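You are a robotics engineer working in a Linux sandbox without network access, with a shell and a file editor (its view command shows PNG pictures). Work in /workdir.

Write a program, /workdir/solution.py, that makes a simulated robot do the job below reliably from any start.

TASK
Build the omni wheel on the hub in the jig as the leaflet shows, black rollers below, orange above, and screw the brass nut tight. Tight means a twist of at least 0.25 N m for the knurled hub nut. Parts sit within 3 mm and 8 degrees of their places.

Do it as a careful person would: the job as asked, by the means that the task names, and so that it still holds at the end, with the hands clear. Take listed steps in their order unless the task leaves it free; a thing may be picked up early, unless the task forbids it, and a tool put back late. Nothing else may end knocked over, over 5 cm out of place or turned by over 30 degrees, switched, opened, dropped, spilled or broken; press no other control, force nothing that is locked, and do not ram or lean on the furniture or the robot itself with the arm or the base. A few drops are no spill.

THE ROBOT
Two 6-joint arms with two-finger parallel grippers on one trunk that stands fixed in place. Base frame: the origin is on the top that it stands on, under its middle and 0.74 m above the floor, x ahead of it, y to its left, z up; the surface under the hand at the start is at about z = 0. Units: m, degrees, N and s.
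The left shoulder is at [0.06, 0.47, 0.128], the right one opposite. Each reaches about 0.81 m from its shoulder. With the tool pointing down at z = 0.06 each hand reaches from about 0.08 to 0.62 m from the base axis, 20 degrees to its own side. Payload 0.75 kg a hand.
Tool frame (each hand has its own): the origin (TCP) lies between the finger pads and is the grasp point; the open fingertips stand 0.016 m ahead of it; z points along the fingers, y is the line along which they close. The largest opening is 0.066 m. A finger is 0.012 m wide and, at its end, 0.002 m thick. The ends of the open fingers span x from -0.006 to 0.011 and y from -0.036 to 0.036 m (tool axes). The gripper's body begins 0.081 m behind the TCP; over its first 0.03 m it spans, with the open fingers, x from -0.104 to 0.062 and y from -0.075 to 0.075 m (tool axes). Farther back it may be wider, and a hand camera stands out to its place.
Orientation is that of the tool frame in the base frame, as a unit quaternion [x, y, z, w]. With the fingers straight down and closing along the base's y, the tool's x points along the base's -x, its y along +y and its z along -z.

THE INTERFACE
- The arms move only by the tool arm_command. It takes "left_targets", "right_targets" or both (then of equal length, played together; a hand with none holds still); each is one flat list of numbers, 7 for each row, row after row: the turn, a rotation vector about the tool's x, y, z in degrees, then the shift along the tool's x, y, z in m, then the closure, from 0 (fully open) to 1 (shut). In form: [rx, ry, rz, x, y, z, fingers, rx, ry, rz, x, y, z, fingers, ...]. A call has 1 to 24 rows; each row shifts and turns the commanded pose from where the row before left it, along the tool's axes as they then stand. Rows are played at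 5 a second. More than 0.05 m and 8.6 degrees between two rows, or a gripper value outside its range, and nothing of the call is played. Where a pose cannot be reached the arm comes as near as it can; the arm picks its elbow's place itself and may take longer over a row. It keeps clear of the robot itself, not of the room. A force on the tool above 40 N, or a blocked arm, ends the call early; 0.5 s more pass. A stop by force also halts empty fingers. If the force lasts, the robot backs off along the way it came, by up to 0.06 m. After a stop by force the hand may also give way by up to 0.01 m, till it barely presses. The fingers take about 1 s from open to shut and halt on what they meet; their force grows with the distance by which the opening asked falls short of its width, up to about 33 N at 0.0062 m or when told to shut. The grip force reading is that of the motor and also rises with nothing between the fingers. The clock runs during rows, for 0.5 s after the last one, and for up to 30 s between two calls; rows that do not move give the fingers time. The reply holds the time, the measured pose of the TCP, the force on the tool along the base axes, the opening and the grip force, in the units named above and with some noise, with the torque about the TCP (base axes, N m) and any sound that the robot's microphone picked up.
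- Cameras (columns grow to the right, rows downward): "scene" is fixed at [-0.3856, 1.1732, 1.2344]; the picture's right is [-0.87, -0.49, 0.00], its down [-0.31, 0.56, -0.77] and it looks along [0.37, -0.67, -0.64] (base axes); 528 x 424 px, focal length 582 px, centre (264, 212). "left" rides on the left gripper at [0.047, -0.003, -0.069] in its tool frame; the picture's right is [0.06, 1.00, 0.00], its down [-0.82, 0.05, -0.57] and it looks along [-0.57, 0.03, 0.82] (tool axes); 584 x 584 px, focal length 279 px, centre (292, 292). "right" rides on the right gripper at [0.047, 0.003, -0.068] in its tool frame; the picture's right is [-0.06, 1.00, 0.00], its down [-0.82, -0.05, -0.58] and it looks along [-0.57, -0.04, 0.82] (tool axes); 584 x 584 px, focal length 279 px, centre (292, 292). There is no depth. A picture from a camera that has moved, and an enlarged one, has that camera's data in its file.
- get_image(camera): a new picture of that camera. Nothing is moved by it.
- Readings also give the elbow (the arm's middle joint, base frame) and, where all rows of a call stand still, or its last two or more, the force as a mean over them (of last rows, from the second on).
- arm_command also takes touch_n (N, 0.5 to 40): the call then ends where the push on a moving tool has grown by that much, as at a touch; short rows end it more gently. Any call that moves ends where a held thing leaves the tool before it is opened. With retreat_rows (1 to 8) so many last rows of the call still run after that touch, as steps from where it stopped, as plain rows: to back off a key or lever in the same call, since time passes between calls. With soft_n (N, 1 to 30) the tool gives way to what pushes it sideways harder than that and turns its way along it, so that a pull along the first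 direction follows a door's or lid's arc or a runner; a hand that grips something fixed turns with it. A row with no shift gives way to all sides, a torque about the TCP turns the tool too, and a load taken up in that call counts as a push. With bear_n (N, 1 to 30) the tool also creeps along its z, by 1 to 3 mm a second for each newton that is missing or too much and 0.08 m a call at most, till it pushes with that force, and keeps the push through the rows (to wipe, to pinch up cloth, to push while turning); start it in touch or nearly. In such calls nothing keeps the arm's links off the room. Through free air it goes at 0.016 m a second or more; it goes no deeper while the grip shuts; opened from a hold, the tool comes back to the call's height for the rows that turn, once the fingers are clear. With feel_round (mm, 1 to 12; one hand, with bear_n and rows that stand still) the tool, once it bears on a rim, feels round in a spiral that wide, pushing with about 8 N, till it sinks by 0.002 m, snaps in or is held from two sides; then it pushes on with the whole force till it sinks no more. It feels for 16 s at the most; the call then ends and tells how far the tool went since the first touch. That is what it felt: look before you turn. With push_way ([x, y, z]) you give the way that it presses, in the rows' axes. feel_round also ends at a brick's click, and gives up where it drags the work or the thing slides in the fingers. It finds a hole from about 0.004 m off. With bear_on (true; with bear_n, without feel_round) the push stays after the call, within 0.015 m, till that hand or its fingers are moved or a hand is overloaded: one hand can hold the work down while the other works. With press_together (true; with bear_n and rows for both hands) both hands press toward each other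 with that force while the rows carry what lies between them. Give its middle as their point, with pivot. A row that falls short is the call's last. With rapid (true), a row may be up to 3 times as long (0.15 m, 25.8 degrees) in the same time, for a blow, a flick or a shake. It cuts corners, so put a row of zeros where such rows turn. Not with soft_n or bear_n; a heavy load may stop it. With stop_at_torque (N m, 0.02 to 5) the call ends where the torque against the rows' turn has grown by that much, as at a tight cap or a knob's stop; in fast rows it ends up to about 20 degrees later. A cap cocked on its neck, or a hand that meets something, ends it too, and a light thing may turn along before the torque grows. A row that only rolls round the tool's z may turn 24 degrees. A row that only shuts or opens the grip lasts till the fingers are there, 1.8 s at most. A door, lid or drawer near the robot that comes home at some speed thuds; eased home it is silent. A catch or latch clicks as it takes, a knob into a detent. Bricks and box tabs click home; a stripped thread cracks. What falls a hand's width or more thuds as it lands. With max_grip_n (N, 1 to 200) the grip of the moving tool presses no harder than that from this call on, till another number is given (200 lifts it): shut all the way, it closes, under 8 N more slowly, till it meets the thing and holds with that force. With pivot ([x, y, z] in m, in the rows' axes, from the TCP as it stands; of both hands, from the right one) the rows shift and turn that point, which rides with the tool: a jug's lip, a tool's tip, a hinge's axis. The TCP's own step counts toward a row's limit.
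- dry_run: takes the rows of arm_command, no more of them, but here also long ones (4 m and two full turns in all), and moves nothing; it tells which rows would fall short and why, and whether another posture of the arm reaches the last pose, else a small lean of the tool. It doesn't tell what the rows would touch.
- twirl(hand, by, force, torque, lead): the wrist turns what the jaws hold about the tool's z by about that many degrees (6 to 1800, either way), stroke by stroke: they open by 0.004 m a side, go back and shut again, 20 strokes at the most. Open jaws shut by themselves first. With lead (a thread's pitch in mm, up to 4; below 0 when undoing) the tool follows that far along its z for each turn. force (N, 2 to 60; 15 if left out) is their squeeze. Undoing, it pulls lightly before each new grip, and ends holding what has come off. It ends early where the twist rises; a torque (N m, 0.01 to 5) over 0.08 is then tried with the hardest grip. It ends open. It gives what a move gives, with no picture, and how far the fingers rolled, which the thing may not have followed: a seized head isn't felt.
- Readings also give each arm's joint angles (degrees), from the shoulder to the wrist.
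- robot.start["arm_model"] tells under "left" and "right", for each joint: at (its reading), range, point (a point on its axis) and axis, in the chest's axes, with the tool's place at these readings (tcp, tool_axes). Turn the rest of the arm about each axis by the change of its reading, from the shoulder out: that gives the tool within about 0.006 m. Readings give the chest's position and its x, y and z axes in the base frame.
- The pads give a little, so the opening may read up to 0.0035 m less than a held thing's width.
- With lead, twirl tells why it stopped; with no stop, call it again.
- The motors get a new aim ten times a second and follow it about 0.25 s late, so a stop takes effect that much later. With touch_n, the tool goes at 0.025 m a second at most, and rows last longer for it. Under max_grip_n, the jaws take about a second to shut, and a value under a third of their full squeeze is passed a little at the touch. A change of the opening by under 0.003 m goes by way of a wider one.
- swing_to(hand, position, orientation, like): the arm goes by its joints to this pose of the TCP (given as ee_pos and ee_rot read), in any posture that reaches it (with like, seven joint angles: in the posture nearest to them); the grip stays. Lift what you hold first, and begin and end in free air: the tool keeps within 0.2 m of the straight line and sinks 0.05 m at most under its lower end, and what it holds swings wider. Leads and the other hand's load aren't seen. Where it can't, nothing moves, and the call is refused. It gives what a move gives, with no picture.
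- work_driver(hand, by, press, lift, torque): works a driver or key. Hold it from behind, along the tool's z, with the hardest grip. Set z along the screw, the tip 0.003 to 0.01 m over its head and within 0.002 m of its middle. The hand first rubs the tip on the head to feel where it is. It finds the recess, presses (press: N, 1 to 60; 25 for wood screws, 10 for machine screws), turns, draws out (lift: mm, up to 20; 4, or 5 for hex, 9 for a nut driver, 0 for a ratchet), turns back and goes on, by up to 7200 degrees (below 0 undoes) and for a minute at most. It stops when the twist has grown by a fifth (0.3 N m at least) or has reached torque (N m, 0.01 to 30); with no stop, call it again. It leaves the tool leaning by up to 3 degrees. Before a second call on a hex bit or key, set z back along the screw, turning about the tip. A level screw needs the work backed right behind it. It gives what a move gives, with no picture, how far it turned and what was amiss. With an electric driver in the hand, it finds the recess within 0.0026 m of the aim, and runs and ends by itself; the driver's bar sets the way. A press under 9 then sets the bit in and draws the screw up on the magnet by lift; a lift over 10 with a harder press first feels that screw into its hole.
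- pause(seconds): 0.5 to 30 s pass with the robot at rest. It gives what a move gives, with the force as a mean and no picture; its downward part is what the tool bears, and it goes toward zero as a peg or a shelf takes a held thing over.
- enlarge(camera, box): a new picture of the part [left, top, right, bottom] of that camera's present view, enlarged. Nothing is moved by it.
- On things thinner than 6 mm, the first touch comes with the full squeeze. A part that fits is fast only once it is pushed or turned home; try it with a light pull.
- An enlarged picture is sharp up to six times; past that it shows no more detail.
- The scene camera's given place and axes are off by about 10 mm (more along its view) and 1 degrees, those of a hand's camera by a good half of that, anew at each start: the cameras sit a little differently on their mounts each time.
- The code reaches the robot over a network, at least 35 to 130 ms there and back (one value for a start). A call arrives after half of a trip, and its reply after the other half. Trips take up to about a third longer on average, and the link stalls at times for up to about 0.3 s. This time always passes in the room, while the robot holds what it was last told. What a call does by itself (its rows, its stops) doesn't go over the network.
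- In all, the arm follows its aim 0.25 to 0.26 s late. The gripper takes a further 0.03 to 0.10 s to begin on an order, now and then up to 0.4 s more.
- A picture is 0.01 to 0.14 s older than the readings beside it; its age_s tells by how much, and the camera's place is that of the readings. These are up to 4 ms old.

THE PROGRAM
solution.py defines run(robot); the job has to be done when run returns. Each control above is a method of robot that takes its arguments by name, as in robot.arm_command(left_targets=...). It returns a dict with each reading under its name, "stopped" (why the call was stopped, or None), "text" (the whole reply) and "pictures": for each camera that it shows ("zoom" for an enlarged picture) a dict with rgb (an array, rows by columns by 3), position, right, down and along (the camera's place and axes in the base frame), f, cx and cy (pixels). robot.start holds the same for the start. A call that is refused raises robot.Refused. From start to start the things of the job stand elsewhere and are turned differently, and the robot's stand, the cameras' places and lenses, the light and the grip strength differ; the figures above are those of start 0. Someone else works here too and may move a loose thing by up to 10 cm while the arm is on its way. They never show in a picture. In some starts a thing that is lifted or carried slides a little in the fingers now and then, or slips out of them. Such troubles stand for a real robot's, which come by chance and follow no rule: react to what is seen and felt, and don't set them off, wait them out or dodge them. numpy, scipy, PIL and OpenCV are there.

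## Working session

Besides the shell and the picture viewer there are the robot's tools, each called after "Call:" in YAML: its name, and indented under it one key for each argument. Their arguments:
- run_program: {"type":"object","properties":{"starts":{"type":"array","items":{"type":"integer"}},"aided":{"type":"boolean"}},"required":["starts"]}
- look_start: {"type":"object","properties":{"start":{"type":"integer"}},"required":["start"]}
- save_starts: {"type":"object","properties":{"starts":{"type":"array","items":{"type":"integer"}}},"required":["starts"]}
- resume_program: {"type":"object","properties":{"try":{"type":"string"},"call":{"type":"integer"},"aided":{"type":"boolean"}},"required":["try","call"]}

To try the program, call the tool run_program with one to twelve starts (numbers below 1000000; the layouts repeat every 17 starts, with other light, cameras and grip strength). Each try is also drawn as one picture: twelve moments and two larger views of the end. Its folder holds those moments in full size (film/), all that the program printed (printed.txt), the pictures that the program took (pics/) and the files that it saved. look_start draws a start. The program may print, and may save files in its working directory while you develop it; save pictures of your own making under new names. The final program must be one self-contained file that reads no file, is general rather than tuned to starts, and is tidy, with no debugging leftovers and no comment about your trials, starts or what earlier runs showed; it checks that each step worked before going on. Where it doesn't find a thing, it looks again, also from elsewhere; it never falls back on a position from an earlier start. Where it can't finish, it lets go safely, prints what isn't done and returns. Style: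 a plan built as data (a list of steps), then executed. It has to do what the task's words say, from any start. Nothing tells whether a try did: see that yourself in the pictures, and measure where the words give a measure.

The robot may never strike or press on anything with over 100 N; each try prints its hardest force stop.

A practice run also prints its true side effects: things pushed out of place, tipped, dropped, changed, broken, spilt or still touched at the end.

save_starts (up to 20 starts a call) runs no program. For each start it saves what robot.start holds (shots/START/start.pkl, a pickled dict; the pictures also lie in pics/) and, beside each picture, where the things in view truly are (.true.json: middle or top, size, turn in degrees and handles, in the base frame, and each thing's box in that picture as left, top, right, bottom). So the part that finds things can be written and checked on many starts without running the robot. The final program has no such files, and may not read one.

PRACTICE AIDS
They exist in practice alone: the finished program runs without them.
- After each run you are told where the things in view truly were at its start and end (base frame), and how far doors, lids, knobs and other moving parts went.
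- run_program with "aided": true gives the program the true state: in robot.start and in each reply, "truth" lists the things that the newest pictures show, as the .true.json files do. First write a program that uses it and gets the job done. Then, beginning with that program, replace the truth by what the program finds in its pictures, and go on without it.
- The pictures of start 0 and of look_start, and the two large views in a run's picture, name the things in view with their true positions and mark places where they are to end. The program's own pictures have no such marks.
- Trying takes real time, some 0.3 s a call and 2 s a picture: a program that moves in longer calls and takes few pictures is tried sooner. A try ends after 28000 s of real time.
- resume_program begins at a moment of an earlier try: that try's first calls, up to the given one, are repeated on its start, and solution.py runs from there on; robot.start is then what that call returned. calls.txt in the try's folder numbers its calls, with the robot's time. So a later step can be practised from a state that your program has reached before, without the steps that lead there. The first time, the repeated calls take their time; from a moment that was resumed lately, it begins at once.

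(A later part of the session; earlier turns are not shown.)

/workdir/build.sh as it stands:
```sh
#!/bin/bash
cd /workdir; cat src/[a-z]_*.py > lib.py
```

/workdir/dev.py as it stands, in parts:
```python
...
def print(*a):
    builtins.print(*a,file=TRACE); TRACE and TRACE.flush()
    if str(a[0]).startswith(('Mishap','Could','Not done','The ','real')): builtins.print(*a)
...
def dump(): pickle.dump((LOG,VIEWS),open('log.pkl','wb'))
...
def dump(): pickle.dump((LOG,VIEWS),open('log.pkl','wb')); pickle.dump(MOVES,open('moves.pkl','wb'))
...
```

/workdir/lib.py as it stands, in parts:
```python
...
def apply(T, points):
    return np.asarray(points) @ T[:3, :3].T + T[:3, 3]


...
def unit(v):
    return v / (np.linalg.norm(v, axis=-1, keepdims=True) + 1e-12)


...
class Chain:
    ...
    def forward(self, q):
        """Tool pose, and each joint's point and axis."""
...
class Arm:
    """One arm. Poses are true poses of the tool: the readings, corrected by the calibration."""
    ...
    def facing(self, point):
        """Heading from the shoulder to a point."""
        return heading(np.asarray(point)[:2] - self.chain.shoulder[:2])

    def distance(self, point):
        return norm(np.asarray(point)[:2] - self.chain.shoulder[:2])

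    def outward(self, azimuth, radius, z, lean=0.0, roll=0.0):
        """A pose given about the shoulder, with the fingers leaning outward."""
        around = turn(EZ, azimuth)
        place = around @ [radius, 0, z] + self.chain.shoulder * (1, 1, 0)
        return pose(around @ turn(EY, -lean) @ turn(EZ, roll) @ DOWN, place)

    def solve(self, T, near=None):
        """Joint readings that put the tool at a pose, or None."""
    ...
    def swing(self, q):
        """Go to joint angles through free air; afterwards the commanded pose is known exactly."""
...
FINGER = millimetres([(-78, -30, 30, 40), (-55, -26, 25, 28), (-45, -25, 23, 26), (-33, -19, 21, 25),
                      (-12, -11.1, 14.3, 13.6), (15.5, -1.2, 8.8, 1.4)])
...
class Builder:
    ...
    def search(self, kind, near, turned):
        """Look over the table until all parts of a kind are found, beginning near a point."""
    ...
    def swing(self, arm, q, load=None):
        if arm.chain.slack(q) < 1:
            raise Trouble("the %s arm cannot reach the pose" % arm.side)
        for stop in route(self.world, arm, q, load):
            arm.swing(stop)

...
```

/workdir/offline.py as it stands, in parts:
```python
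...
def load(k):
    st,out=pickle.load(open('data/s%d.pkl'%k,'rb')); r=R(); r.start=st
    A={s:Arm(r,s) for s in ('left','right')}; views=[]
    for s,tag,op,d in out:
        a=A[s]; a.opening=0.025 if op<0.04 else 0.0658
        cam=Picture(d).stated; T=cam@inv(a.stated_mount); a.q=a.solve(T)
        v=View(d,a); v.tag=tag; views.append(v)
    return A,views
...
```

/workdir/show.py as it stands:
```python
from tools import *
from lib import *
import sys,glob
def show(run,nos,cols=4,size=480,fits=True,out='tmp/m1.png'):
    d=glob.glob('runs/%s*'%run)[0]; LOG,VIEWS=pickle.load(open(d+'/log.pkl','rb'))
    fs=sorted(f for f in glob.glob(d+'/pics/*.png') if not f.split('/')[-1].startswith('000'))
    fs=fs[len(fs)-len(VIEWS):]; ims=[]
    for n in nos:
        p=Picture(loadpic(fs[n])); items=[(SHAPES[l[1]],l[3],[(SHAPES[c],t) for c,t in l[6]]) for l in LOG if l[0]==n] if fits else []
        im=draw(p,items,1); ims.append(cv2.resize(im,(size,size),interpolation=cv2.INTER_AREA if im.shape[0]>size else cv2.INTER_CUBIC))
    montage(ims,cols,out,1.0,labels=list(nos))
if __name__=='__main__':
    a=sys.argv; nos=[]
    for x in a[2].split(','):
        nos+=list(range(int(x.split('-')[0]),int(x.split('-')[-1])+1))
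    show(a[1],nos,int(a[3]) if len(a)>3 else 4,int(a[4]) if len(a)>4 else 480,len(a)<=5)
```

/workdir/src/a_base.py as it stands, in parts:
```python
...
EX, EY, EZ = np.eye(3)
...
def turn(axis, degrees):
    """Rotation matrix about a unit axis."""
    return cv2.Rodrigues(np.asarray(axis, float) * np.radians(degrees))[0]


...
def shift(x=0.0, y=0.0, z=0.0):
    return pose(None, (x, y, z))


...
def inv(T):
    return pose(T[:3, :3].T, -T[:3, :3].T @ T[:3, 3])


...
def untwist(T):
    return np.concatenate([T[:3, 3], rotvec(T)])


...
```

```bash
cd /workdir; cat dev.py; cat mk.sh; cat t30.py t31.py; cat exp_nut.py | head -40; python3 -c "
import pickle
s=pickle.load(open('shots/0/start.pkl','rb'))
import json
print(json.dumps(s['arm_model']['right']))
print([k for k in s])
"
```

```text
import pickle,time,zlib,base64
LOG=[]
import builtins
TRACE=open('trace.txt','w') if __import__('os').getcwd()!='/workdir' else None
def print(*a):
    builtins.print(*a,file=TRACE); TRACE and TRACE.flush()
    if str(a[0]).startswith(('Mishap','Could','Not done','The ','real')): builtins.print(*a)
_fa=fit_again
def fit_again(view,shape,T,sigma,reach,covers=()):
    f=_fa(view,shape,T,sigma,reach,covers)
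    name=lambda s:[k for k,v in SHAPES.items() if v is s][0]
    LOG.append((getattr(view,'no',-1),name(shape),T,f.T,f.score,f.count,[(name(c),t) for c,t in covers]))
    return f
_view=Builder.view; VIEWS=[]
def view(self,arm,around=None):
    v=_view(self,arm,around); v.no=len(VIEWS); VIEWS.append((arm.side,arm.opening,arm.mount.copy(),v.camera)); return v
Builder.view=view
def dump(): pickle.dump((LOG,VIEWS),open('log.pkl','wb'))
np.set_printoptions(precision=1,suppress=True,linewidth=200)
def start_key(robot): return 'k%d'%(int(np.abs(np.array(robot.start['pictures']['scene']['position'])*(1e4,1e7,1e10)).sum())%10**9)
def save_state(b,name):
    d={k:v for k,v in vars(b.world).items() if k not in('loose','built')}
    open(name,'wb').write(zlib.compress(pickle.dumps((d,[vars(t) for t in b.world.loose],[vars(t) for t in b.world.built],[(a.offsets,a.mount,a.base) for a in b.arms]))))
def load_state(b,text):
    d,loose,built,cal=pickle.loads(zlib.decompress(base64.b64decode(text)))
    b.world=w=World.__new__(World); vars(w).update(d); w.loose=[Thing(**{**t,'failures':[]}) for t in loose]; w.built=[Thing(**t) for t in built]
    for a,c in zip(b.arms,cal): a.offsets,a.mount,a.base=c
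_survey=Builder.survey
def survey(self):
    key=start_key(self.robot); t=time.time()
    if key in STATES:
        load_state(self,STATES[key])
        for a in self.arms: a.swing(a.parked)
    else:
        _survey(self); save_state(self,key+'.state')
    w=self.world; print('survey %.0fs'%(time.time()-t),w.hub[:3,3]*1000,[len(w.of_kind(k)) for k in LOOSE_KINDS],*[a.base*1000 for a in self.arms])
Builder.survey=survey
T0=time.time(); MOVES=[]
_measure=Builder.measure
def measure(self,job,pressed=False):
    seat,off=_measure(self,job,pressed); a=job.arm; l=off
    if job.thing.kind in ROLLERS: x=seat[:3,0]; l=(off@x,off@np.cross(EZ,x),off[2])
    print('    %s v%d (%.1f %.1f %.1f) %.1fdeg s%.2f/%.2f Fz%.0f'%('P' if pressed else 'm',len(VIEWS)-1,*np.array(l)/MM,angle_of(inv(seat)@a.tool@inv(job.held)),LOG[-2][4],LOG[-1][4],a.reply[a.side+'_contact_force'][2]),untwist(inv(job.grip)@job.held)*(1e3,1e3,1e3,57,57,57))
    return seat,off
Builder.measure=measure
_judge=Builder.judge
def judge(self,view,thing):
    n=len(LOG); T,ok=_judge(self,view,thing)
    print('   judge v%d'%view.no,thing.kind,None if T is None else untwist(inv(thing.T)@T)*(1e3,1e3,1e3,57,57,57),*['%.2f'%l[4] for l in LOG[n:]],'OK' if ok else 'NOT-IN'); return T,ok
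Builder.judge=judge
_sn=Builder.see_nut
def see_nut(self,arm,seat,h):
    s,h=_sn(self,arm,seat,h); print('   nut v%d h%.1f s%.2f/%.2f'%(len(VIEWS)-1,h/MM,LOG[-2][4],LOG[-1][4])); return s,h
Builder.see_nut=see_nut
_roll=Arm.roll
def roll(self,*a,**k):
    try: _roll(self,*a,**k)
    finally: print('     roll',a[0],'q6 %.0f T %.2f'%(np.degrees(self.q[5]),self.torque[2]),self.reply[self.side+'_contact_force'],self.opening)
Arm.roll=roll
_search=Builder.search
def search(self,kind,*a):
    n=len(VIEWS); _search(self,kind,*a)
    if len(VIEWS)>n: print('  search',kind,'v%d-%d'%(n,len(VIEWS)-1),'missing',self.world.missing(kind))
Builder.search=search
_co=Builder.carry_out
def carry_out(self,job):
    lean=lambda T:np.degrees(np.arccos(-T[2,2]))
    print('%s %s %s cost %.0f from'%('SEAT' if job.to_seat else 'RELAY',job.thing.kind,job.arm.side,job.cost),job.thing.place/MM,'lean %.0f/%.0f v%d call %d t%.0f'%(lean(job.take.tool),lean(job.put.tool),len(VIEWS),CALLS[0],time.time()-T0))
    return _co(self,job)
Builder.carry_out=carry_out
_move=Arm.move
def move(self,*poses,**k):
    start=self.tool; _move(self,*poses,**k); MOVES.append((self.side,start,poses[-1],self.tool,self.q.copy(),self.closure,self.opening))
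Arm.move=move
CALLS=[0]; KNOWN={'truth','stopped','taken','text','pictures','time_s'}
class Counting:
    def __init__(s,r): s.r=r; s.start=r.start; s.Refused=r.Refused
    def __getattr__(s,n):
        f=getattr(s.r,n)
        def g(**k):
            CALLS[0]+=1
            try: r=f(**k)
            except s.Refused as e: print('  REFUSED',n,e,k.get('like')); raise
            extra=[x for x in r if x not in KNOWN and not x.startswith(('left_','right_','chest')) and 'times;' not in x and 'joints allow' not in x]
            if extra: print('  HEARD call',CALLS[0],[(x,r[x]) for x in extra])
            return r
        return g
def dump(): pickle.dump((LOG,VIEWS),open('log.pkl','wb')); pickle.dump(MOVES,open('moves.pkl','wb'))
_run=run
def run(robot):
    try: _run(Counting(robot))
    finally: dump(); print('real %.0f s'%(time.time()-T0))
#!/bin/bash
# mk.sh [exp file] : development build, with cached surveys
cd /workdir; ./build.sh
cp -n runs/*/*.state states/ 2>/dev/null
python - <<P
import glob,base64,os
S={os.path.basename(f)[:-6]:base64.b64encode(open(f,'rb').read()).decode() for f in glob.glob('states/*.state')} if not os.environ.get('FRESH') else {}
open('solution.py','w').write(open('lib.py').read()+'\nSTATES=%r\n'%S+open('dev.py').read()+open('${1:-exp.py}').read())
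P
python -c "import solution"
from show import *
class A: pass
class Run:
    def __init__(s,name):
        s.d=glob.glob('runs/%s*'%name)[0]; s.LOG,s.VIEWS=pickle.load(open(s.d+'/log.pkl','rb'))
        s.fs=sorted(f for f in glob.glob(s.d+'/pics/*.png') if not f.split('/')[-1].startswith('000'))
    def pic(s,n):
        p=Picture(loadpic(s.fs[n])); p.arm=A(); p.arm.mount=s.VIEWS[n][2]; p.opening=s.VIEWS[n][1]; p.camera=s.VIEWS[n][3]; return View.mask_fingers(p)
    def fits(s,n): return [(l[1],l[2],l[3],l[4],[(SHAPES[c],t) for c,t in l[6]]) for l in s.LOG if l[0]==n]
    def im(s,n,up=1): return draw(s.pic(n),[(SHAPES[f[0]],f[2],f[4]) for f in s.fits(n)],up)
if __name__=='__main__':
    ims=[]
    for name,n in (('019_start1',40),('019_start2',37),('019_start1',48),('019_start0',76),('019_start0',77),('019_start0',79)):
        r=Run(name); print(len(r.fs),len(r.VIEWS)); ims.append(cv2.resize(r.im(n),(584,584)))
    montage(ims,3,'tmp/m1.png')
from t30 import *
import zlib
def builder(run):
    d=glob.glob('runs/%s*'%run)[0]; k=int(d.split('start')[1]); 
    st=pickle.load(open('shots/%d/start.pkl'%k,'rb'))
    class R: start=st
    b=Builder(R)
    key='k%d'%(int(np.abs(np.array(st['pictures']['scene']['position'])*(1e4,1e7,1e10)).sum())%10**9)
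    f=(glob.glob(d+'/*.state')+['states/%s.state'%key])[0]
    dd,loose,built,cal=pickle.loads(zlib.decompress(open(f,'rb').read()))
    b.world=w=World.__new__(World); vars(w).update(dd); w.loose=[Thing(**t) for t in loose]; w.built=[Thing(**t) for t in built]
    for a,c in zip(b.arms,cal): a.offsets,a.mount,a.base=c
    return b
if __name__=='__main__':
    M=pickle.load(open('runs/019_start3/moves.pkl','rb'))
    for k,m in enumerate(M):
        if abs(m[3][0,3]-0.56)<0.06 and abs(m[3][1,3]+0.15)<0.06 or (abs(m[3][0,3]-0.15)<0.06 and abs(m[3][1,3])<0.06 and k>40): print(k,m[0],m[2][:3,3]*1000,m[3][:3,3]*1000,np.degrees(m[4]).round(),m[5],m[6])

def truth_nut(b,arm):
    r=b.robot.get_image(camera=arm.side)
    t=r['truth']; t=t if isinstance(t,list) else t.get('things',t)
    g=lambda n:[x for x in t if n in x['name']]
    return [(x['yaw'],x['centre'][2]) for x in g('nut')],[x['yaw'] for x in g('cover')]
def rd(b,arm,tag):
    r=arm.reply; s=arm.side
    off=(inv(arm.tool)@b.seen)[:3,3]*1000
    print(tag,'q6 %.1f lag %.1f Tz %.2f open %.1f gf %.1f'%(arm.clockwise*np.degrees(arm.q[5]),arm.clockwise*np.degrees(arm.aim[5]-arm.q[5]),arm.torque[2],arm.opening*1000,r[s+'_gripper_force']),'F',np.array(r[s+'_contact_force'])@arm.tool[:3,:3],'off',off,truth_nut(b,arm))
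def run(robot):
  try:
    b=Builder(Counting(robot)); b.survey(); w=b.world
    for kind,seats in LAYERS:
        if kind not in ROLLERS: b.install(kind,seats[0])
    seat=LAYERS[-1][1][0]
    grip,opening=HANDLING['nut'].grips[0][1],HANDLING['nut'].width+12*MM
    arm,height=b.nearest_arms()[0],10*MM
    seat=b.wound_back(arm,w.hub@seat,grip); above=at_height(seat,STUD_TOP+32*MM)@grip
    def regrip(dx,turned=0):
        nonlocal height
        b.travel(arm,above@spin(EZ,turned)); arm.grip(opening)
        seen,height=b.see_nut(arm,seat,height); b.seen=seen
        tool=shift(z=max(height,0.5*MM))@seen@grip@spin(EZ,turned)@shift(-dx*MM)
        arm.move(shift(z=12*MM)@tool,tool); rd(b,arm,'down'); arm.grip(0.0); rd(b,arm,'shut')
    def release():
        arm.grip(opening); rd(b,arm,'open'); arm.move(at_height(arm.tool,above[2,3]),step=10*MM)
    for n in range(8):
        regrip(0)
        try: arm.roll(STROKE,STROKE_SINK,stop_at_torque=SNUG)
        except Stopped: break
        release()
    rd(b,arm,'snug')
    for k in range(8):
        arm.roll(1.6); rd(b,arm,'A')
        if arm.torque[2]>0.55: break
    release(); regrip(3.5,60)
    for k in range(12):
        arm.roll(1.6); rd(b,arm,'B')
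        if arm.torque[2]>0.7: break
{"at": [52.5, 20.25, 0.0, 57.24, -0.05, 103.42, 52.16], "range": [[-175.0, 175.0], [-104.0, 70.0], [0.0, 0.0], [2.0, 178.0], [-175.0, 175.0], [-105.0, 126.0], [-175.0, 175.0]], "point": [[0.06, -0.47, -0.048], [0.06, -0.47, 0.0], [0.06, -0.47, 0.0], [0.1572, -0.3433, 0.2609], [0.2761, -0.1884, 0.3042], [0.3355, -0.111, 0.3259], [0.3346, -0.1123, 0.2211]], "axis": [[0.0, 0.0, 1.0], [-0.7933, 0.6088, 0.0], [0.0, 0.0, 0.0], [-0.7933, 0.6088, 0.0], [0.5943, 0.7745, 0.2167], [-0.7932, 0.6089, -0.0008], [-0.009, -0.0131, -0.9999]], "slides": [false, false, false, false, false, false, false], "tcp": [0.3338, -0.1136, 0.1262], "tool_axes": [[-1.0, -0.0048, 0.0083], [-0.005, 0.9999, -0.0131], [-0.0082, -0.0131, -0.9999]]}
['stopped', 'text', 'time_s', 'left_ee_pos', 'left_ee_rot', 'left_contact_force', 'left_torque', 'left_opening', 'left_gripper_force', 'left_joint angles', 'left_elbow', 'right_ee_pos', 'right_ee_rot', 'right_contact_force', 'right_torque', 'right_opening', 'right_gripper_force', 'right_joint angles', 'right_elbow', 'chest position', 'chest axes', 'pictures', 'arm_model']
```

```bash
cd /workdir; ls runs/025_start21 runs/025_start21/film | head -40; grep -n "^274\|^273\|^272" runs/025_start24/calls.txt | cut -c1-400; grep -h "HEARD" runs/*/trace.txt | grep -v "meet the robot's body" | cut -c1-250 | sed 's/call [0-9]*//' | sort | uniq -c | sort -rn | head -20
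```

```text
runs/025_start21:
calls.txt
film
film.png
k537956083.state
log.pkl
moves.pkl
pics
printed.txt
solution.py
trace.txt

runs/025_start21/film:
00_0s.png
01_40s.png
02_75s.png
03_152s.png
04_190s.png
05_266s.png
06_336s.png
07_468s.png
08_581s.png
09_802s.png
10_940s.png
11_1086s.png
272:272 508.1 s arm_command
273:273 508.2 s get_image
274:274 510.9 s arm_command
     67   HEARD  [('truth', [{'name': 'slotted plate', 'centre': [0.33, -0.06, 0.041], 'size': [0.141, 0.147, 0.012], 'yaw': 29.0, 'tilt': 0, 'foot_top_z': [0.035, 0.047]}, {'name': 'middle plate', 'centre': [0.33, -0.06, 0.062], 'size': [0.147, 0.14
     61   HEARD  [('truth', [{'name': 'slotted plate', 'centre': [0.33, 0.04, 0.041], 'size': [0.141, 0.147, 0.012], 'yaw': 150.0, 'tilt': 0, 'foot_top_z': [0.035, 0.047]}, {'name': 'middle plate', 'centre': [0.33, 0.04, 0.062], 'size': [0.147, 0.147
     57   HEARD  [('truth', [{'name': 'slotted plate', 'centre': [0.33, 0.04, 0.041], 'size': [0.141, 0.147, 0.012], 'yaw': 150.0, 'tilt': 0, 'foot_top_z': [0.035, 0.047]}, {'name': 'middle plate', 'centre': [0.33, 0.04, 0.062], 'size': [0.147, 0.147,
     55   HEARD  [('truth', [{'name': 'slotted plate', 'centre': [0.33, -0.01, 0.041], 'size': [0.141, 0.147, 0.012], 'yaw': 90.0, 'tilt': 0, 'foot_top_z': [0.035, 0.047]}, {'name': 'middle plate', 'centre': [0.33, -0.01, 0.062], 'size': [0.147, 0.147
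     54   HEARD  [('truth', [{'name': 'slotted plate', 'centre': [0.33, -0.06, 0.041], 'size': [0.141, 0.147, 0.012], 'yaw': 30.0, 'tilt': 0, 'foot_top_z': [0.035, 0.047]}, {'name': 'middle plate', 'centre': [0.33, -0.06, 0.062], 'size': [0.147, 0.147
     53   HEARD  [('truth', [{'name': 'slotted plate', 'centre': [0.33, 0.04, 0.041], 'size': [0.141, 0.147, 0.012], 'yaw': 150.0, 'tilt': 0, 'foot_top_z': [0.035, 0.047]}, {'name': 'middle plate', 'centre': [0.33, 0.041, 0.062], 'size': [0.147, 0.147
     51   HEARD  [('truth', [{'name': 'slotted plate', 'centre': [0.33, 0.04, 0.041], 'size': [0.141, 0.147, 0.012], 'yaw': 149.0, 'tilt': 0, 'foot_top_z': [0.035, 0.047]}, {'name': 'middle plate', 'centre': [0.33, 0.04, 0.062], 'size': [0.147, 0.147
     51   HEARD  [('truth', [{'name': 'slotted plate', 'centre': [0.33, -0.01, 0.041], 'size': [0.141, 0.147, 0.012], 'yaw': 88.0, 'tilt': 0, 'foot_top_z': [0.035, 0.047]}, {'name': 'middle plate', 'centre': [0.33, -0.01, 0.062], 'size': [0.147, 0.14
     39   HEARD  [("left joints allow a turn about the tool's z of", [170.0, -170.0])]
     35   HEARD  [('truth', [{'name': 'slotted plate', 'centre': [0.33, 0.04, 0.041], 'size': [0.141, 0.147, 0.012], 'yaw': 148.0, 'tilt': 0, 'foot_top_z': [0.035, 0.047]}, {'name': 'middle plate', 'centre': [0.33, 0.04, 0.062], 'size': [0.147, 0.147
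     35   HEARD  [('truth', [{'name': 'slotted plate', 'centre': [0.33, -0.01, 0.041], 'size': [0.141, 0.147, 0.012], 'yaw': 89.0, 'tilt': 0, 'foot_top_z': [0.035, 0.047]}, {'name': 'middle plate', 'centre': [0.33, -0.01, 0.062], 'size': [0.147, 0.14
     28   HEARD  [("left joints allow a turn about the tool's z of", [120.0, -220.0])]
     22   HEARD  [('truth', [{'name': 'slotted plate', 'centre': [0.33, 0.04, 0.041], 'size': [0.141, 0.147, 0.012], 'yaw': 151.0, 'tilt': 0, 'foot_top_z': [0.035, 0.047]}, {'name': 'middle plate', 'centre': [0.33, 0.04, 0.062], 'size': [0.147, 0.147
     20   HEARD  [('truth', [{'name': 'slotted plate', 'centre': [0.33, -0.06, 0.041], 'size': [0.141, 0.147, 0.012], 'yaw': 32.0, 'tilt': 0, 'foot_top_z': [0.035, 0.047]}, {'name': 'middle plate', 'centre': [0.33, -0.06, 0.062], 'size': [0.147, 0.14
     19   HEARD  [('truth', [{'name': 'slotted plate', 'centre': [0.33, -0.01, 0.041], 'size': [0.141, 0.147, 0.012], 'yaw': 91.0, 'tilt': 0, 'foot_top_z': [0.035, 0.047]}, {'name': 'middle plate', 'centre': [0.33, -0.01, 0.062], 'size': [0.147, 0.14
     16   HEARD  [("left joints allow a turn about the tool's z of", [190.0, -150.0])]
     15   HEARD  [("left joints allow a turn about the tool's z of", [140.0, -200.0])]
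     14   HEARD  [("right joints allow a turn about the tool's z of", [170.0, -170.0])]
     12   HEARD  [("left joints allow a turn about the tool's z of", [220.0, -120.0])]
     12   HEARD  [("left joints allow a turn about the tool's z of", [180.0, -160.0])]
```

```bash
cd /workdir; cat > exp_dry.py <<'E'

def rows_of(poses):
    steps=np.array([untwist(inv(a)@b) for a,b in zip(poses,poses[1:])])
    return np.column_stack([np.degrees(steps[:,3:]),steps[:,:3],np.zeros(len(steps))]).ravel().tolist()
def run(robot):
    b=Builder(robot); arm=b.arms[1]
    for a in b.arms: a.swing(a.parked)
    out=[]
    arm.swing(arm.solve(arm.outward(0,0.3,0.2)))
    here=arm.chain.forward(arm.aim)[0]
    for tg in ([arm.outward(0,0.3,0.02),arm.outward(0,0.05,0.02)],[arm.outward(0,0.3,0.02)],[arm.outward(0,0.3,0.02),arm.outward(0,0.05,0.02),arm.outward(0,0.3,0.02),arm.outward(0,0.3,0.02,0,90),arm.outward(0,0.05,0.02,0,90)],[arm.outward(0,0.9,0.02)]):
        t=time.time(); r=robot.dry_run(right_targets=rows_of([here]+tg))
        builtins.print(time.time()-t,{k:v for k,v in r.items() if k!='pictures'})
E
FRESH=1 ./mk.sh exp_dry.py
```

```text
(no output)
```

Call:
run_program:
  starts: [0]

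```text
start 0: the program ran to its end; ended at 6 s after 7 calls; force stops 0; side effects: none; picture: runs/026_start0/film.png
truly, at the start (base frame, m): slotted plate middle [0.216, 0.035, 0.006], turned 178.0 degrees; middle plate middle [0.145, -0.148, 0.015], turned -167.0 degrees; cover plate middle [0.503, -0.209, 0.006], turned 76.0 degrees; wheel roller middle [0.395, 0.22, 0.013], turned -65.0 degrees; wheel roller middle [0.278, 0.254, 0.013], turned -179.0 degrees; wheel roller middle [0.536, 0.38, 0.013], turned 121.0 degrees; wheel roller middle [0.451, 0.239, 0.013], turned -84.0 degrees; wheel roller middle [0.463, 0.391, 0.013], turned -61.0 degrees; wheel roller middle [0.424, 0.139, 0.013], turned -125.0 degrees; wheel roller middle [0.224, -0.432, 0.013], turned 86.0 degrees; wheel roller middle [0.458, -0.048, 0.013], turned -33.0 degrees; wheel roller middle [0.373, -0.13, 0.013], turned -138.0 degrees; wheel roller middle [0.198, -0.298, 0.016], turned 170.0 degrees; wheel roller middle [0.442, -0.356, 0.013], turned 62.0 degrees; wheel roller middle [0.102, -0.344, 0.013], turned -47.0 degrees; knurled hub nut middle [0.294, 0.186, 0.007], turned -85.0 degrees
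truly, at the end (base frame, m): slotted plate middle [0.216, 0.035, 0.006], turned 178.0 degrees; middle plate middle [0.145, -0.148, 0.015], turned -167.0 degrees; cover plate middle [0.503, -0.209, 0.006], turned 76.0 degrees; wheel roller middle [0.395, 0.22, 0.013], turned -65.0 degrees; wheel roller middle [0.278, 0.254, 0.013], turned -179.0 degrees; wheel roller middle [0.536, 0.38, 0.013], turned 121.0 degrees; wheel roller middle [0.451, 0.239, 0.013], turned -84.0 degrees; wheel roller middle [0.463, 0.391, 0.013], turned -61.0 degrees; wheel roller middle [0.424, 0.139, 0.013], turned -125.0 degrees; wheel roller middle [0.224, -0.432, 0.013], turned 86.0 degrees; wheel roller middle [0.458, -0.048, 0.013], turned -33.0 degrees; wheel roller middle [0.373, -0.13, 0.013], turned -138.0 degrees; wheel roller middle [0.198, -0.298, 0.016], turned 170.0 degrees; wheel roller middle [0.442, -0.356, 0.013], turned 62.0 degrees; wheel roller middle [0.102, -0.344, 0.013], turned -47.0 degrees; knurled hub nut middle [0.294, 0.186, 0.007], turned -85.0 degrees
0.4556159973144531 {'stopped': None, 'text': "right hand would fall short: row 2 (row 2: the arm would meet the robot's body; short by 0.088 m and 0.0 degrees; no clear posture reaches the last pose from here)", 'right hand would fall short': "row 2 (row 2: the arm would meet the robot's body; short by 0.088 m and 0.0 degrees; no clear posture reaches the last pose from here)"}
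0.21105146408081055 {'stopped': None, 'text': 'every row is in reach', 'every row is in reach': ''}
0.6219494342803955 {'stopped': None, 'text': "right hand would fall short: row 2, 3, 5 (row 2: the arm would meet the robot's body; short by 0.088 m and 0.0 degrees; no clear posture reaches the last pose from here)", 'right hand would fall short': "row 2, 3, 5 (row 2: the arm would meet the robot's body; short by 0.088 m and 0.0 degrees; no clear posture reaches the last pose from here)"}
0.3399066925048828 {'stopped': None, 'text': 'right hand would fall short: row 1 (row 1: the arm is stretched; short by 0.337 m and 1.0 degrees; no clear posture reaches the last pose from here)', 'right hand would fall short': 'row 1 (row 1: the arm is stretched; short by 0.337 m and 1.0 degrees; no clear posture reaches the last pose from here)'}
```

```bash
cd /workdir; cat > exp_dry.py <<'E'

import re
def rows_of(poses):
    steps=np.array([untwist(inv(a)@b) for a,b in zip(poses,poses[1:])])
    return np.column_stack([np.degrees(steps[:,3:]),steps[:,:3],np.zeros(len(steps))]).ravel().tolist()
def run(robot):
    b=Builder(robot); arm=b.arms[1]; rng=np.random.default_rng(1)
    for a in b.arms: a.swing(a.parked)
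    out=[]
    for roll in range(-160,161,20):
        arm.swing(arm.solve(arm.outward(20,0.3,0.2,0,roll)))
        here=arm.chain.forward(arm.aim)[0]
        for k in range(45):
            az=rng.uniform(0,100) if k%2 else rng.uniform(0,30); z=rng.uniform(0.015,0.04) if k%3 else rng.uniform(0.04,0.2)
            T=arm.outward(az,0.3,z,0,roll+rng.uniform(-10,10))
            a=rng.uniform(0,2*np.pi); lean=rng.uniform(0,36)
            T[:3,:3]=turn((np.cos(a),np.sin(a),0),lean)@T[:3,:3]
            way=turn(EZ,az)@EX
            E=shift(*(-0.27*way))@T
            mid=arm.outward(az,0.3,0.2,0,roll)
            r=robot.dry_run(right_targets=rows_of([here,mid,T,E]))
            out.append((T,E,arm.aim.copy(),r['text']))
    pickle.dump(out,open('dry.pkl','wb'))
E
FRESH=1 ./mk.sh exp_dry.py
```

```text
(no output)
```

Call:
run_program:
  starts: [0]

```text
start 0: the program ran to its end; ended at 139 s after 784 calls; force stops 0; side effects: none; picture: runs/027_start0/film.png
truly, at the start (base frame, m): slotted plate middle [0.216, 0.035, 0.006], turned 178.0 degrees; middle plate middle [0.145, -0.148, 0.015], turned -167.0 degrees; cover plate middle [0.503, -0.209, 0.006], turned 76.0 degrees; wheel roller middle [0.395, 0.22, 0.013], turned -65.0 degrees; wheel roller middle [0.278, 0.254, 0.013], turned -179.0 degrees; wheel roller middle [0.536, 0.38, 0.013], turned 121.0 degrees; wheel roller middle [0.451, 0.239, 0.013], turned -84.0 degrees; wheel roller middle [0.463, 0.391, 0.013], turned -61.0 degrees; wheel roller middle [0.424, 0.139, 0.013], turned -125.0 degrees; wheel roller middle [0.224, -0.432, 0.013], turned 86.0 degrees; wheel roller middle [0.458, -0.048, 0.013], turned -33.0 degrees; wheel roller middle [0.373, -0.13, 0.013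], turned -138.0 degrees; wheel roller middle [0.198, -0.298, 0.016], turned 170.0 degrees; wheel roller middle [0.442, -0.356, 0.013], turned 62.0 degrees; wheel roller middle [0.102, -0.344, 0.013], turned -47.0 degrees; knurled hub nut middle [0.294, 0.186, 0.007], turned -85.0 degrees
truly, at the end (base frame, m): slotted plate middle [0.216, 0.035, 0.006], turned 178.0 degrees; middle plate middle [0.145, -0.148, 0.015], turned -167.0 degrees; cover plate middle [0.503, -0.209, 0.006], turned 76.0 degrees; wheel roller middle [0.395, 0.22, 0.013], turned -65.0 degrees; wheel roller middle [0.278, 0.254, 0.013], turned -179.0 degrees; wheel roller middle [0.536, 0.38, 0.013], turned 121.0 degrees; wheel roller middle [0.451, 0.239, 0.013], turned -84.0 degrees; wheel roller middle [0.463, 0.391, 0.013], turned -61.0 degrees; wheel roller middle [0.424, 0.139, 0.013], turned -125.0 degrees; wheel roller middle [0.224, -0.432, 0.013], turned 86.0 degrees; wheel roller middle [0.458, -0.048, 0.013], turned -33.0 degrees; wheel roller middle [0.373, -0.13, 0.013], turned -138.0 degrees; wheel roller middle [0.198, -0.298, 0.016], turned 170.0 degrees; wheel roller middle [0.442, -0.356, 0.013], turned 62.0 degrees; wheel roller middle [0.102, -0.344, 0.013], turned -47.0 degrees; knurled hub nut middle [0.294, 0.186, 0.007], turned -85.0 degrees
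```

```bash
cd /workdir; cat > t38.py <<'E'
import pickle,re,collections
from lib import *
import matplotlib; matplotlib.use('Agg'); import matplotlib.pyplot as plt
class R: start=pickle.load(open('shots/0/start.pkl','rb'))
arm=Arm(R,'right')
D=pickle.load(open('runs/027_start0/dry.pkl','rb'))
print(collections.Counter(re.sub(r'\d\.\d+','#',re.sub(r'\d+\.\d degrees','# deg',d[3])) for d in D).most_common())
B=[]
for T,E,q,t in D:
    m=re.search(r"row 3: the arm would meet the robot's body; short by ([\d.]+) m and ([\d.]+)",t)
    if m and float(m[2])<1:
        d=unit(T[:3,3]-E[:3,3]); P=shift(*(d*float(m[1])))@E
        qq=arm.solve(P)
        if qq is not None: B.append((P,qq))
print(len(B)); pickle.dump(B,open('tmp/B.pkl','wb'))
E
python t38.py 2>&1 | cut -c1-1800
```

```text
Traceback (most recent call last):
  File "/workdir/t38.py", line 3, in <module>
    import matplotlib; matplotlib.use('Agg'); import matplotlib.pyplot as plt
    ^^^^^^^^^^^^^^^^^
ModuleNotFoundError: No module named 'matplotlib'
```

```bash
cd /workdir; sed -i '/matplotlib/d' t38.py; python t38.py 2>&1 | cut -c1-2500
```

```text
[("right hand would fall short: row 3 (row 3: the arm would meet the robot's body; short by # m and # deg; no clear posture reaches the last pose from here)", 681), ('right hand would fall short: row 2, 3 (row 2: joint 6 at its end (1 is at the shoulder); short by # m and # deg; no clear posture reaches the last pose from here)', 17), ('right hand would fall short: row 3 (row 3: joint 6 at its end (1 is at the shoulder); short by # m and # deg; no clear posture reaches the last pose from here)', 15), ('every row is in reach', 8), ('right hand would fall short: row 3 (row 3: joint 6 at its end (1 is at the shoulder); short by # m and # deg; another posture of the arm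 reaches the last pose)', 5), ("right hand would fall short: row 3 (row 3: the arm would meet the robot's body; short by # m and # deg; another posture of the arm reaches the last pose)", 4), ("right hand would fall short: row 3 (row 3: the arm would meet the robot's body; short by # m and # deg; no clear posture reaches the last pose from here; it does with the tool turned by [#, -1#, -#] degrees about the base axes)", 3), ("right hand would fall short: row 3 (row 3: the arm would meet the robot's body; short by # m and # deg; no clear posture reaches the last pose from here; it does with the tool turned by [1#, -#, #] degrees about the base axes)", 3), ("right hand would fall short: row 3 (row 3: the arm would meet the robot's body; short by # m and # deg; no clear posture reaches the last pose from here; it does with the tool turned by [1#, -#, -#] degrees about the base axes)", 3), ("right hand would fall short: row 3 (row 3: the arm can't take that pose from this posture; short by # m and # deg; no clear posture reaches the last pose from here)", 3), ("right hand would fall short: row 3 (row 3: the arm can't take that pose from this posture; short by # m and # deg; another posture of the arm reaches the last pose)", 2), ("right hand would fall short: row 3 (row 3: the arm would meet the robot's body; short by # m and # deg; no clear posture reaches the last pose from here; it does with the tool turned by [#, 1#, #] degrees about the base axes)", 2), ("right hand would fall short: row 3 (row 3: the arm would meet the robot's body; short by # m and # deg; no clear posture reaches the last pose from here; it does with the tool turned by [-#, 1#, -#] degrees about the base axes)", 2), ("right hand would fall short: row 3 (row 3: the arm would meet the robot's body; short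 by # m and # deg; no cl
709
```

```bash
cd /workdir; cat > t39.py <<'E'
import pickle
from lib import *
class R: start=pickle.load(open('shots/0/start.pkl','rb'))
arm=Arm(R,'right'); S=arm.chain.shoulder
B=pickle.load(open('tmp/B.pkl','rb'))
# point of the shoulder axis nearest, in tool frame; plot scatter by roll
W=900; im=np.full((W,2*W,3),255,np.uint8)
for P,q in B:
    r=arm.distance(P[:3,3]); roll=np.degrees(q[5]); out=unit((P[:3,3]-S)*(1,1,0)); lean=np.degrees(np.arcsin(P[:3,2]@out))
    c=cv2.applyColorMap(np.uint8([[np.clip(128+lean*3.5,0,255)]]),cv2.COLORMAP_JET)[0,0].tolist()
    cv2.circle(im,(int(W/2+roll*2.4),int(W-r*3000)),4 if P[2,3]<0.04 else 2,c,-1)
    cv2.circle(im,(int(W*1.5+lean*10),int(W-r*3000)),4 if P[2,3]<0.04 else 2,cv2.applyColorMap(np.uint8([[abs(roll)*1.4]]),cv2.COLORMAP_JET)[0,0].tolist(),-1)
for r in np.arange(0.05,0.3,0.05):
    cv2.line(im,(0,int(W-r*3000)),(2*W,int(W-r*3000)),(180,180,180)); cv2.putText(im,'%.2f'%r,(0,int(W-r*3000)),0,0.6,(0,0,0))
cv2.imwrite('tmp/m1.png',cv2.resize(im,None,fx=0.7,fy=0.7,interpolation=cv2.INTER_AREA))
E
python t39.py
```

```text
(no output)
```

View /workdir/tmp/m1.png

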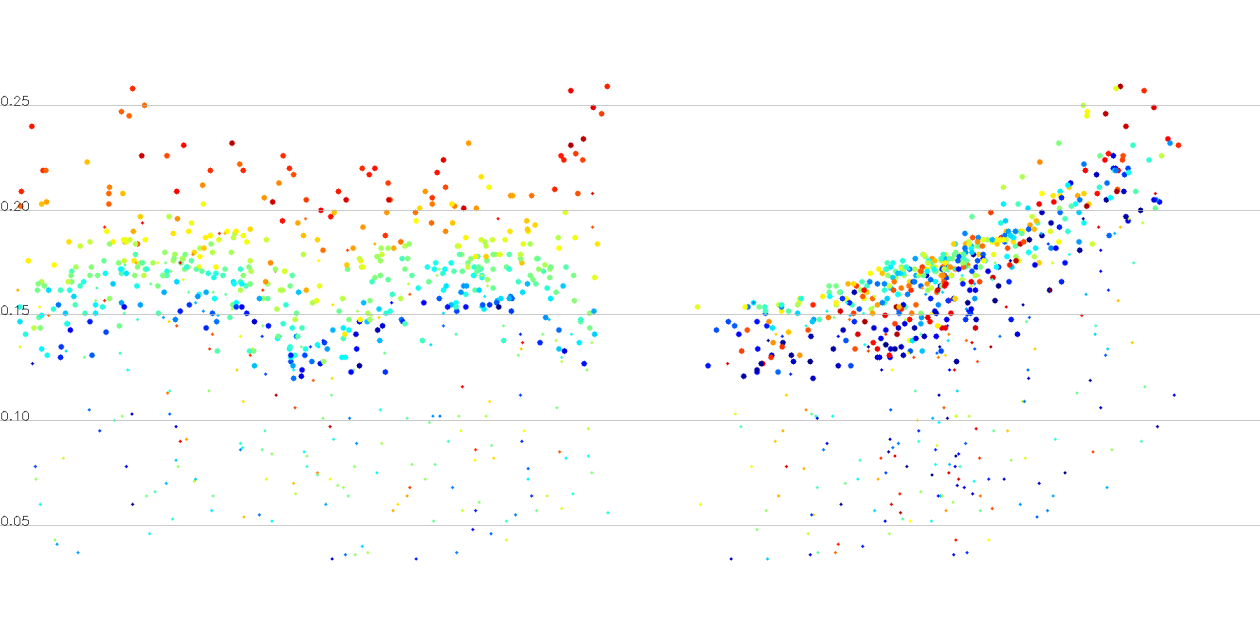

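```bash
cd /workdir; python - <<'E'
import cv2,numpy as np,glob
a=cv2.imread('runs/025_start24/film/11_'+sorted(glob.glob('runs/025_start24/film/11_*'))[0].split('11_')[-1]); print(a.shape)
E
python show.py 025_start24 84-87 2 584; ls runs/025_start24/film
```

```text
(400, 640, 3)
00_0s.png
01_23s.png
02_68s.png
03_119s.png
04_169s.png
05_212s.png
06_298s.png
07_375s.png
08_514s.png
09_633s.png
10_832s.png
11_905s.png
```

View /workdir/tmp/m1.png

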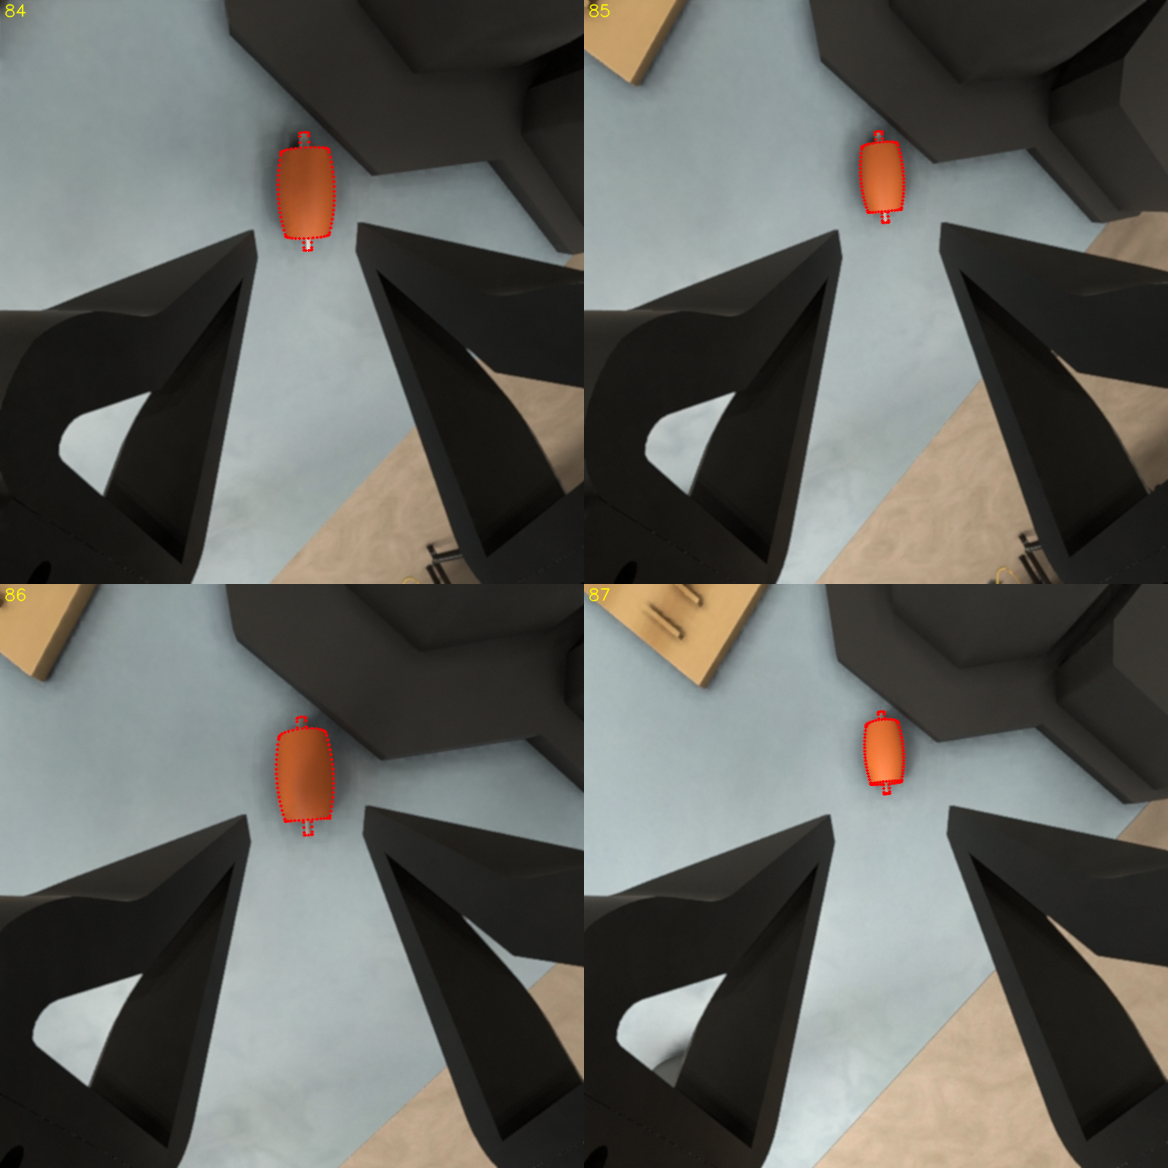

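View /workdir/runs/025_start24/film.png

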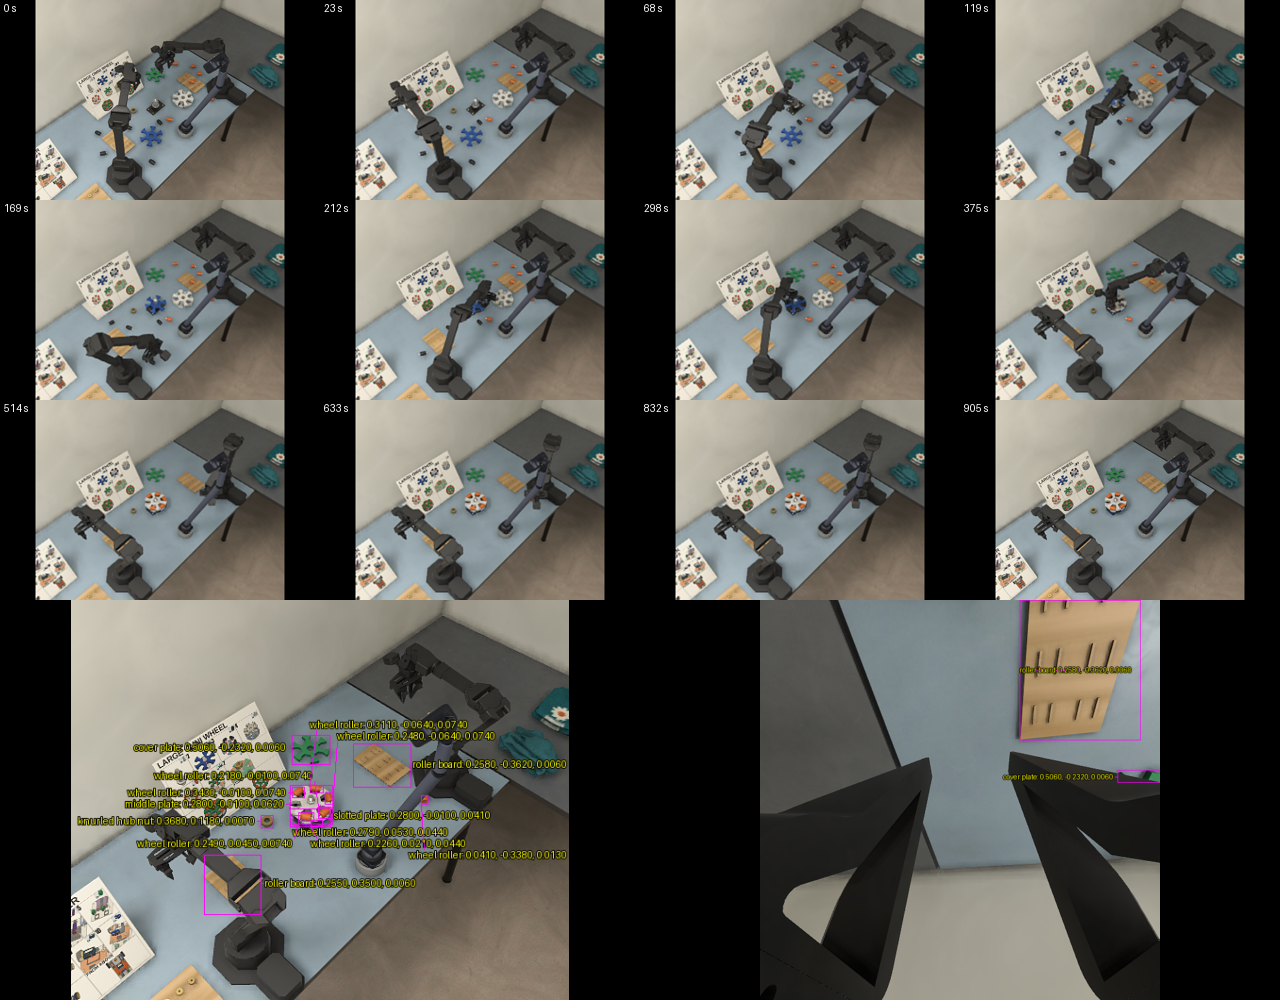

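```bash
cd /workdir; cat src/d_parts.py | sed -n 1,75p; cat > t39.py <<'E'
import pickle
from lib import *
class R: start=pickle.load(open('shots/0/start.pkl','rb'))
arm=Arm(R,'right'); S=arm.chain.shoulder
B=pickle.load(open('tmp/B.pkl','rb'))
def finger_pts(opening):
    out=[]
    for z in np.arange(-0.078,0.0156,0.003):
        lo,hi,th=(np.interp(z,FINGER[:,0],FINGER[:,k]) for k in (1,2,3))
        for x in np.linspace(lo,hi,4):
            for s in (1,-1):
                for y in (0,th): out.append((x,s*(opening/2+y),z))
    return np.array(out)
F=finger_pts(0.066)
ims=[]
for pts in (F,):
  for lo,hi in ((0,12),(12,30),(30,60),(60,100)):
    im=np.full((600,500,3),255,np.uint8)
    for P,q in B:
        if not lo<=arm.facing(P[:3,3])<hi: continue
        w=apply(P,pts); r=np.hypot(*(w[:,:2]-S[:2]).T)
        for a,b in zip(r,w[:,2]): cv2.circle(im,(int(a*2000),int(580-b*2000)),1,(0,0,0),-1)
    for r in np.arange(0,0.3,0.05):
        cv2.line(im,(0,int(580-r*2000)),(500,int(580-r*2000)),(0,0,255)); cv2.line(im,(int(r*2000),0),(int(r*2000),600),(0,0,255))
    ims.append(im)
cv2.imwrite('tmp/m1.png',cv2.resize(np.hstack(ims),None,fx=0.75,fy=0.75,interpolation=cv2.INTER_AREA))
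E
python t39.py
```

```text
# ---------------------------------------------------------------- models of the parts

ROLLER_RADIUS, NUT_HEIGHT = 12.7 * MM, 14 * MM
SLOT_DEPTH = 5 * MM
FLANGE_TOP, HEX_TOP, STUD_TOP = 35 * MM, 89 * MM, 104.9 * MM
PAD = np.array([3.5, 0.0, 0.0]) * MM


def millimetres(values):
    return np.array(values, float) * MM


def plate_layer(first_pocket, slotted, low, high):
    outline = star(first_pocket, [(34, 11), (48, 19 if slotted else 20)], slotted)
    return Prism(outline, low * MM, high * MM, hexagon(13.3 * MM))


def roller_shape():
    """A barrel with a pin through it, along x."""
    along = np.linspace(-18, 18, 13)
    barrel = millimetres(np.column_stack([along, 12.7 - 2.45 * (along / 18) ** 2]))
    parts = [Lathe(barrel, barrel[[0, -1]])]
    parts += [Lathe(millimetres([(a, 1.9), (b, 1.9)]), millimetres([(end, 1.9)]))
              for a, b, end in ((18, 25, 25), (-25, -18, -25))]
    return Group([(part, spin(EY, 90)) for part in parts])


def jig_shape():
    """The jig with the hub in it; x is along its foot plate and square to two flats of the hub."""
    foot = millimetres([(59.4, 34.6), (-59.4, 34.6), (-59.4, -34.6), (59.4, -34.6)])
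    corners = hexagon(13.05 * MM)
    return Group([Prism(foot, 0.0, 5.6 * MM, step=3 * MM),
                  Lathe(millimetres([(5.6, 30), (30.5, 30)]), millimetres([(30.5, 30)])),
                  Lathe(millimetres([(30.5, 25.1), (34.6, 25.1)]), millimetres([(34.6, 25.1)])),
                  Prism(corners, FLANGE_TOP, 86.75 * MM, step=2 * MM),
                  Prism(hexagon(11 * MM), 86.75 * MM, HEX_TOP, step=2 * MM),
                  Wire([[(*c, FLANGE_TOP), (*c, 86.75 * MM)] for c in corners], 3 * MM),
                  Lathe(millimetres([(89, 9.93), (102.9, 9.93), (104.9, 7.95)]),
                        millimetres([(102.9, 9.93), (104.9, 7.95)]))])


def finger_edges(opening):
    """The outline of both fingertips as the hand's camera sees it, in the tool frame."""
    lines = millimetres([[(8.8, 1.4, 15.5), (14.3, 13.6, -12)], [(8.8, 0, 15.5), (8.8, 1.4, 15.5)],
                         [(8.8, 0, 15.5), (-1.2, 0, 15.5)], [(-1.2, 0, 15.5), (-17.6, 4.6, -30)]])
    lines += EY * opening / 2
    return Wire(np.vstack([lines, lines * (1, -1, 1)]), 0.8 * MM)


def finger_corners(opening):
    """Corner points of each finger, in the tool frame."""
    one = millimetres([(8.8, 0, 15.5), (8.8, 1.4, 15.5), (-1.2, 0, 15.5), (14.3, 13.6, -12), (-17.6, 4.6, -30),
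                       (-25, 7, -45), (21, 8, -45), (21, 25, -33), (-25, 25, -33), (21, 65, -55), (-25, 65, -55),
                       (-25, 10, -72), (-25, 65, -72)])
    one += EY * opening / 2
    return one, one * (1, -1, 1)


SHAPES = {
    "jig": jig_shape(),
    "blue": Group([plate_layer(0, True, 0, 12)]),
    "white": Group([plate_layer(0, False, 0, 12), plate_layer(30, True, 12, 30)]),
    "green": Group([plate_layer(30, False, 0, 12)]),
    "black": roller_shape(),
    "orange": roller_shape(),
    "nut": Lathe(millimetres([(0, 20.7), (13, 20.7), (14, 20.1)]),
                 millimetres([(0, 20.7), (14, 20.1), (14, 10.4)]), bore=10.4 * MM),
}
SKINS = {kind: shape.skin() for kind, shape in SHAPES.items()}
```

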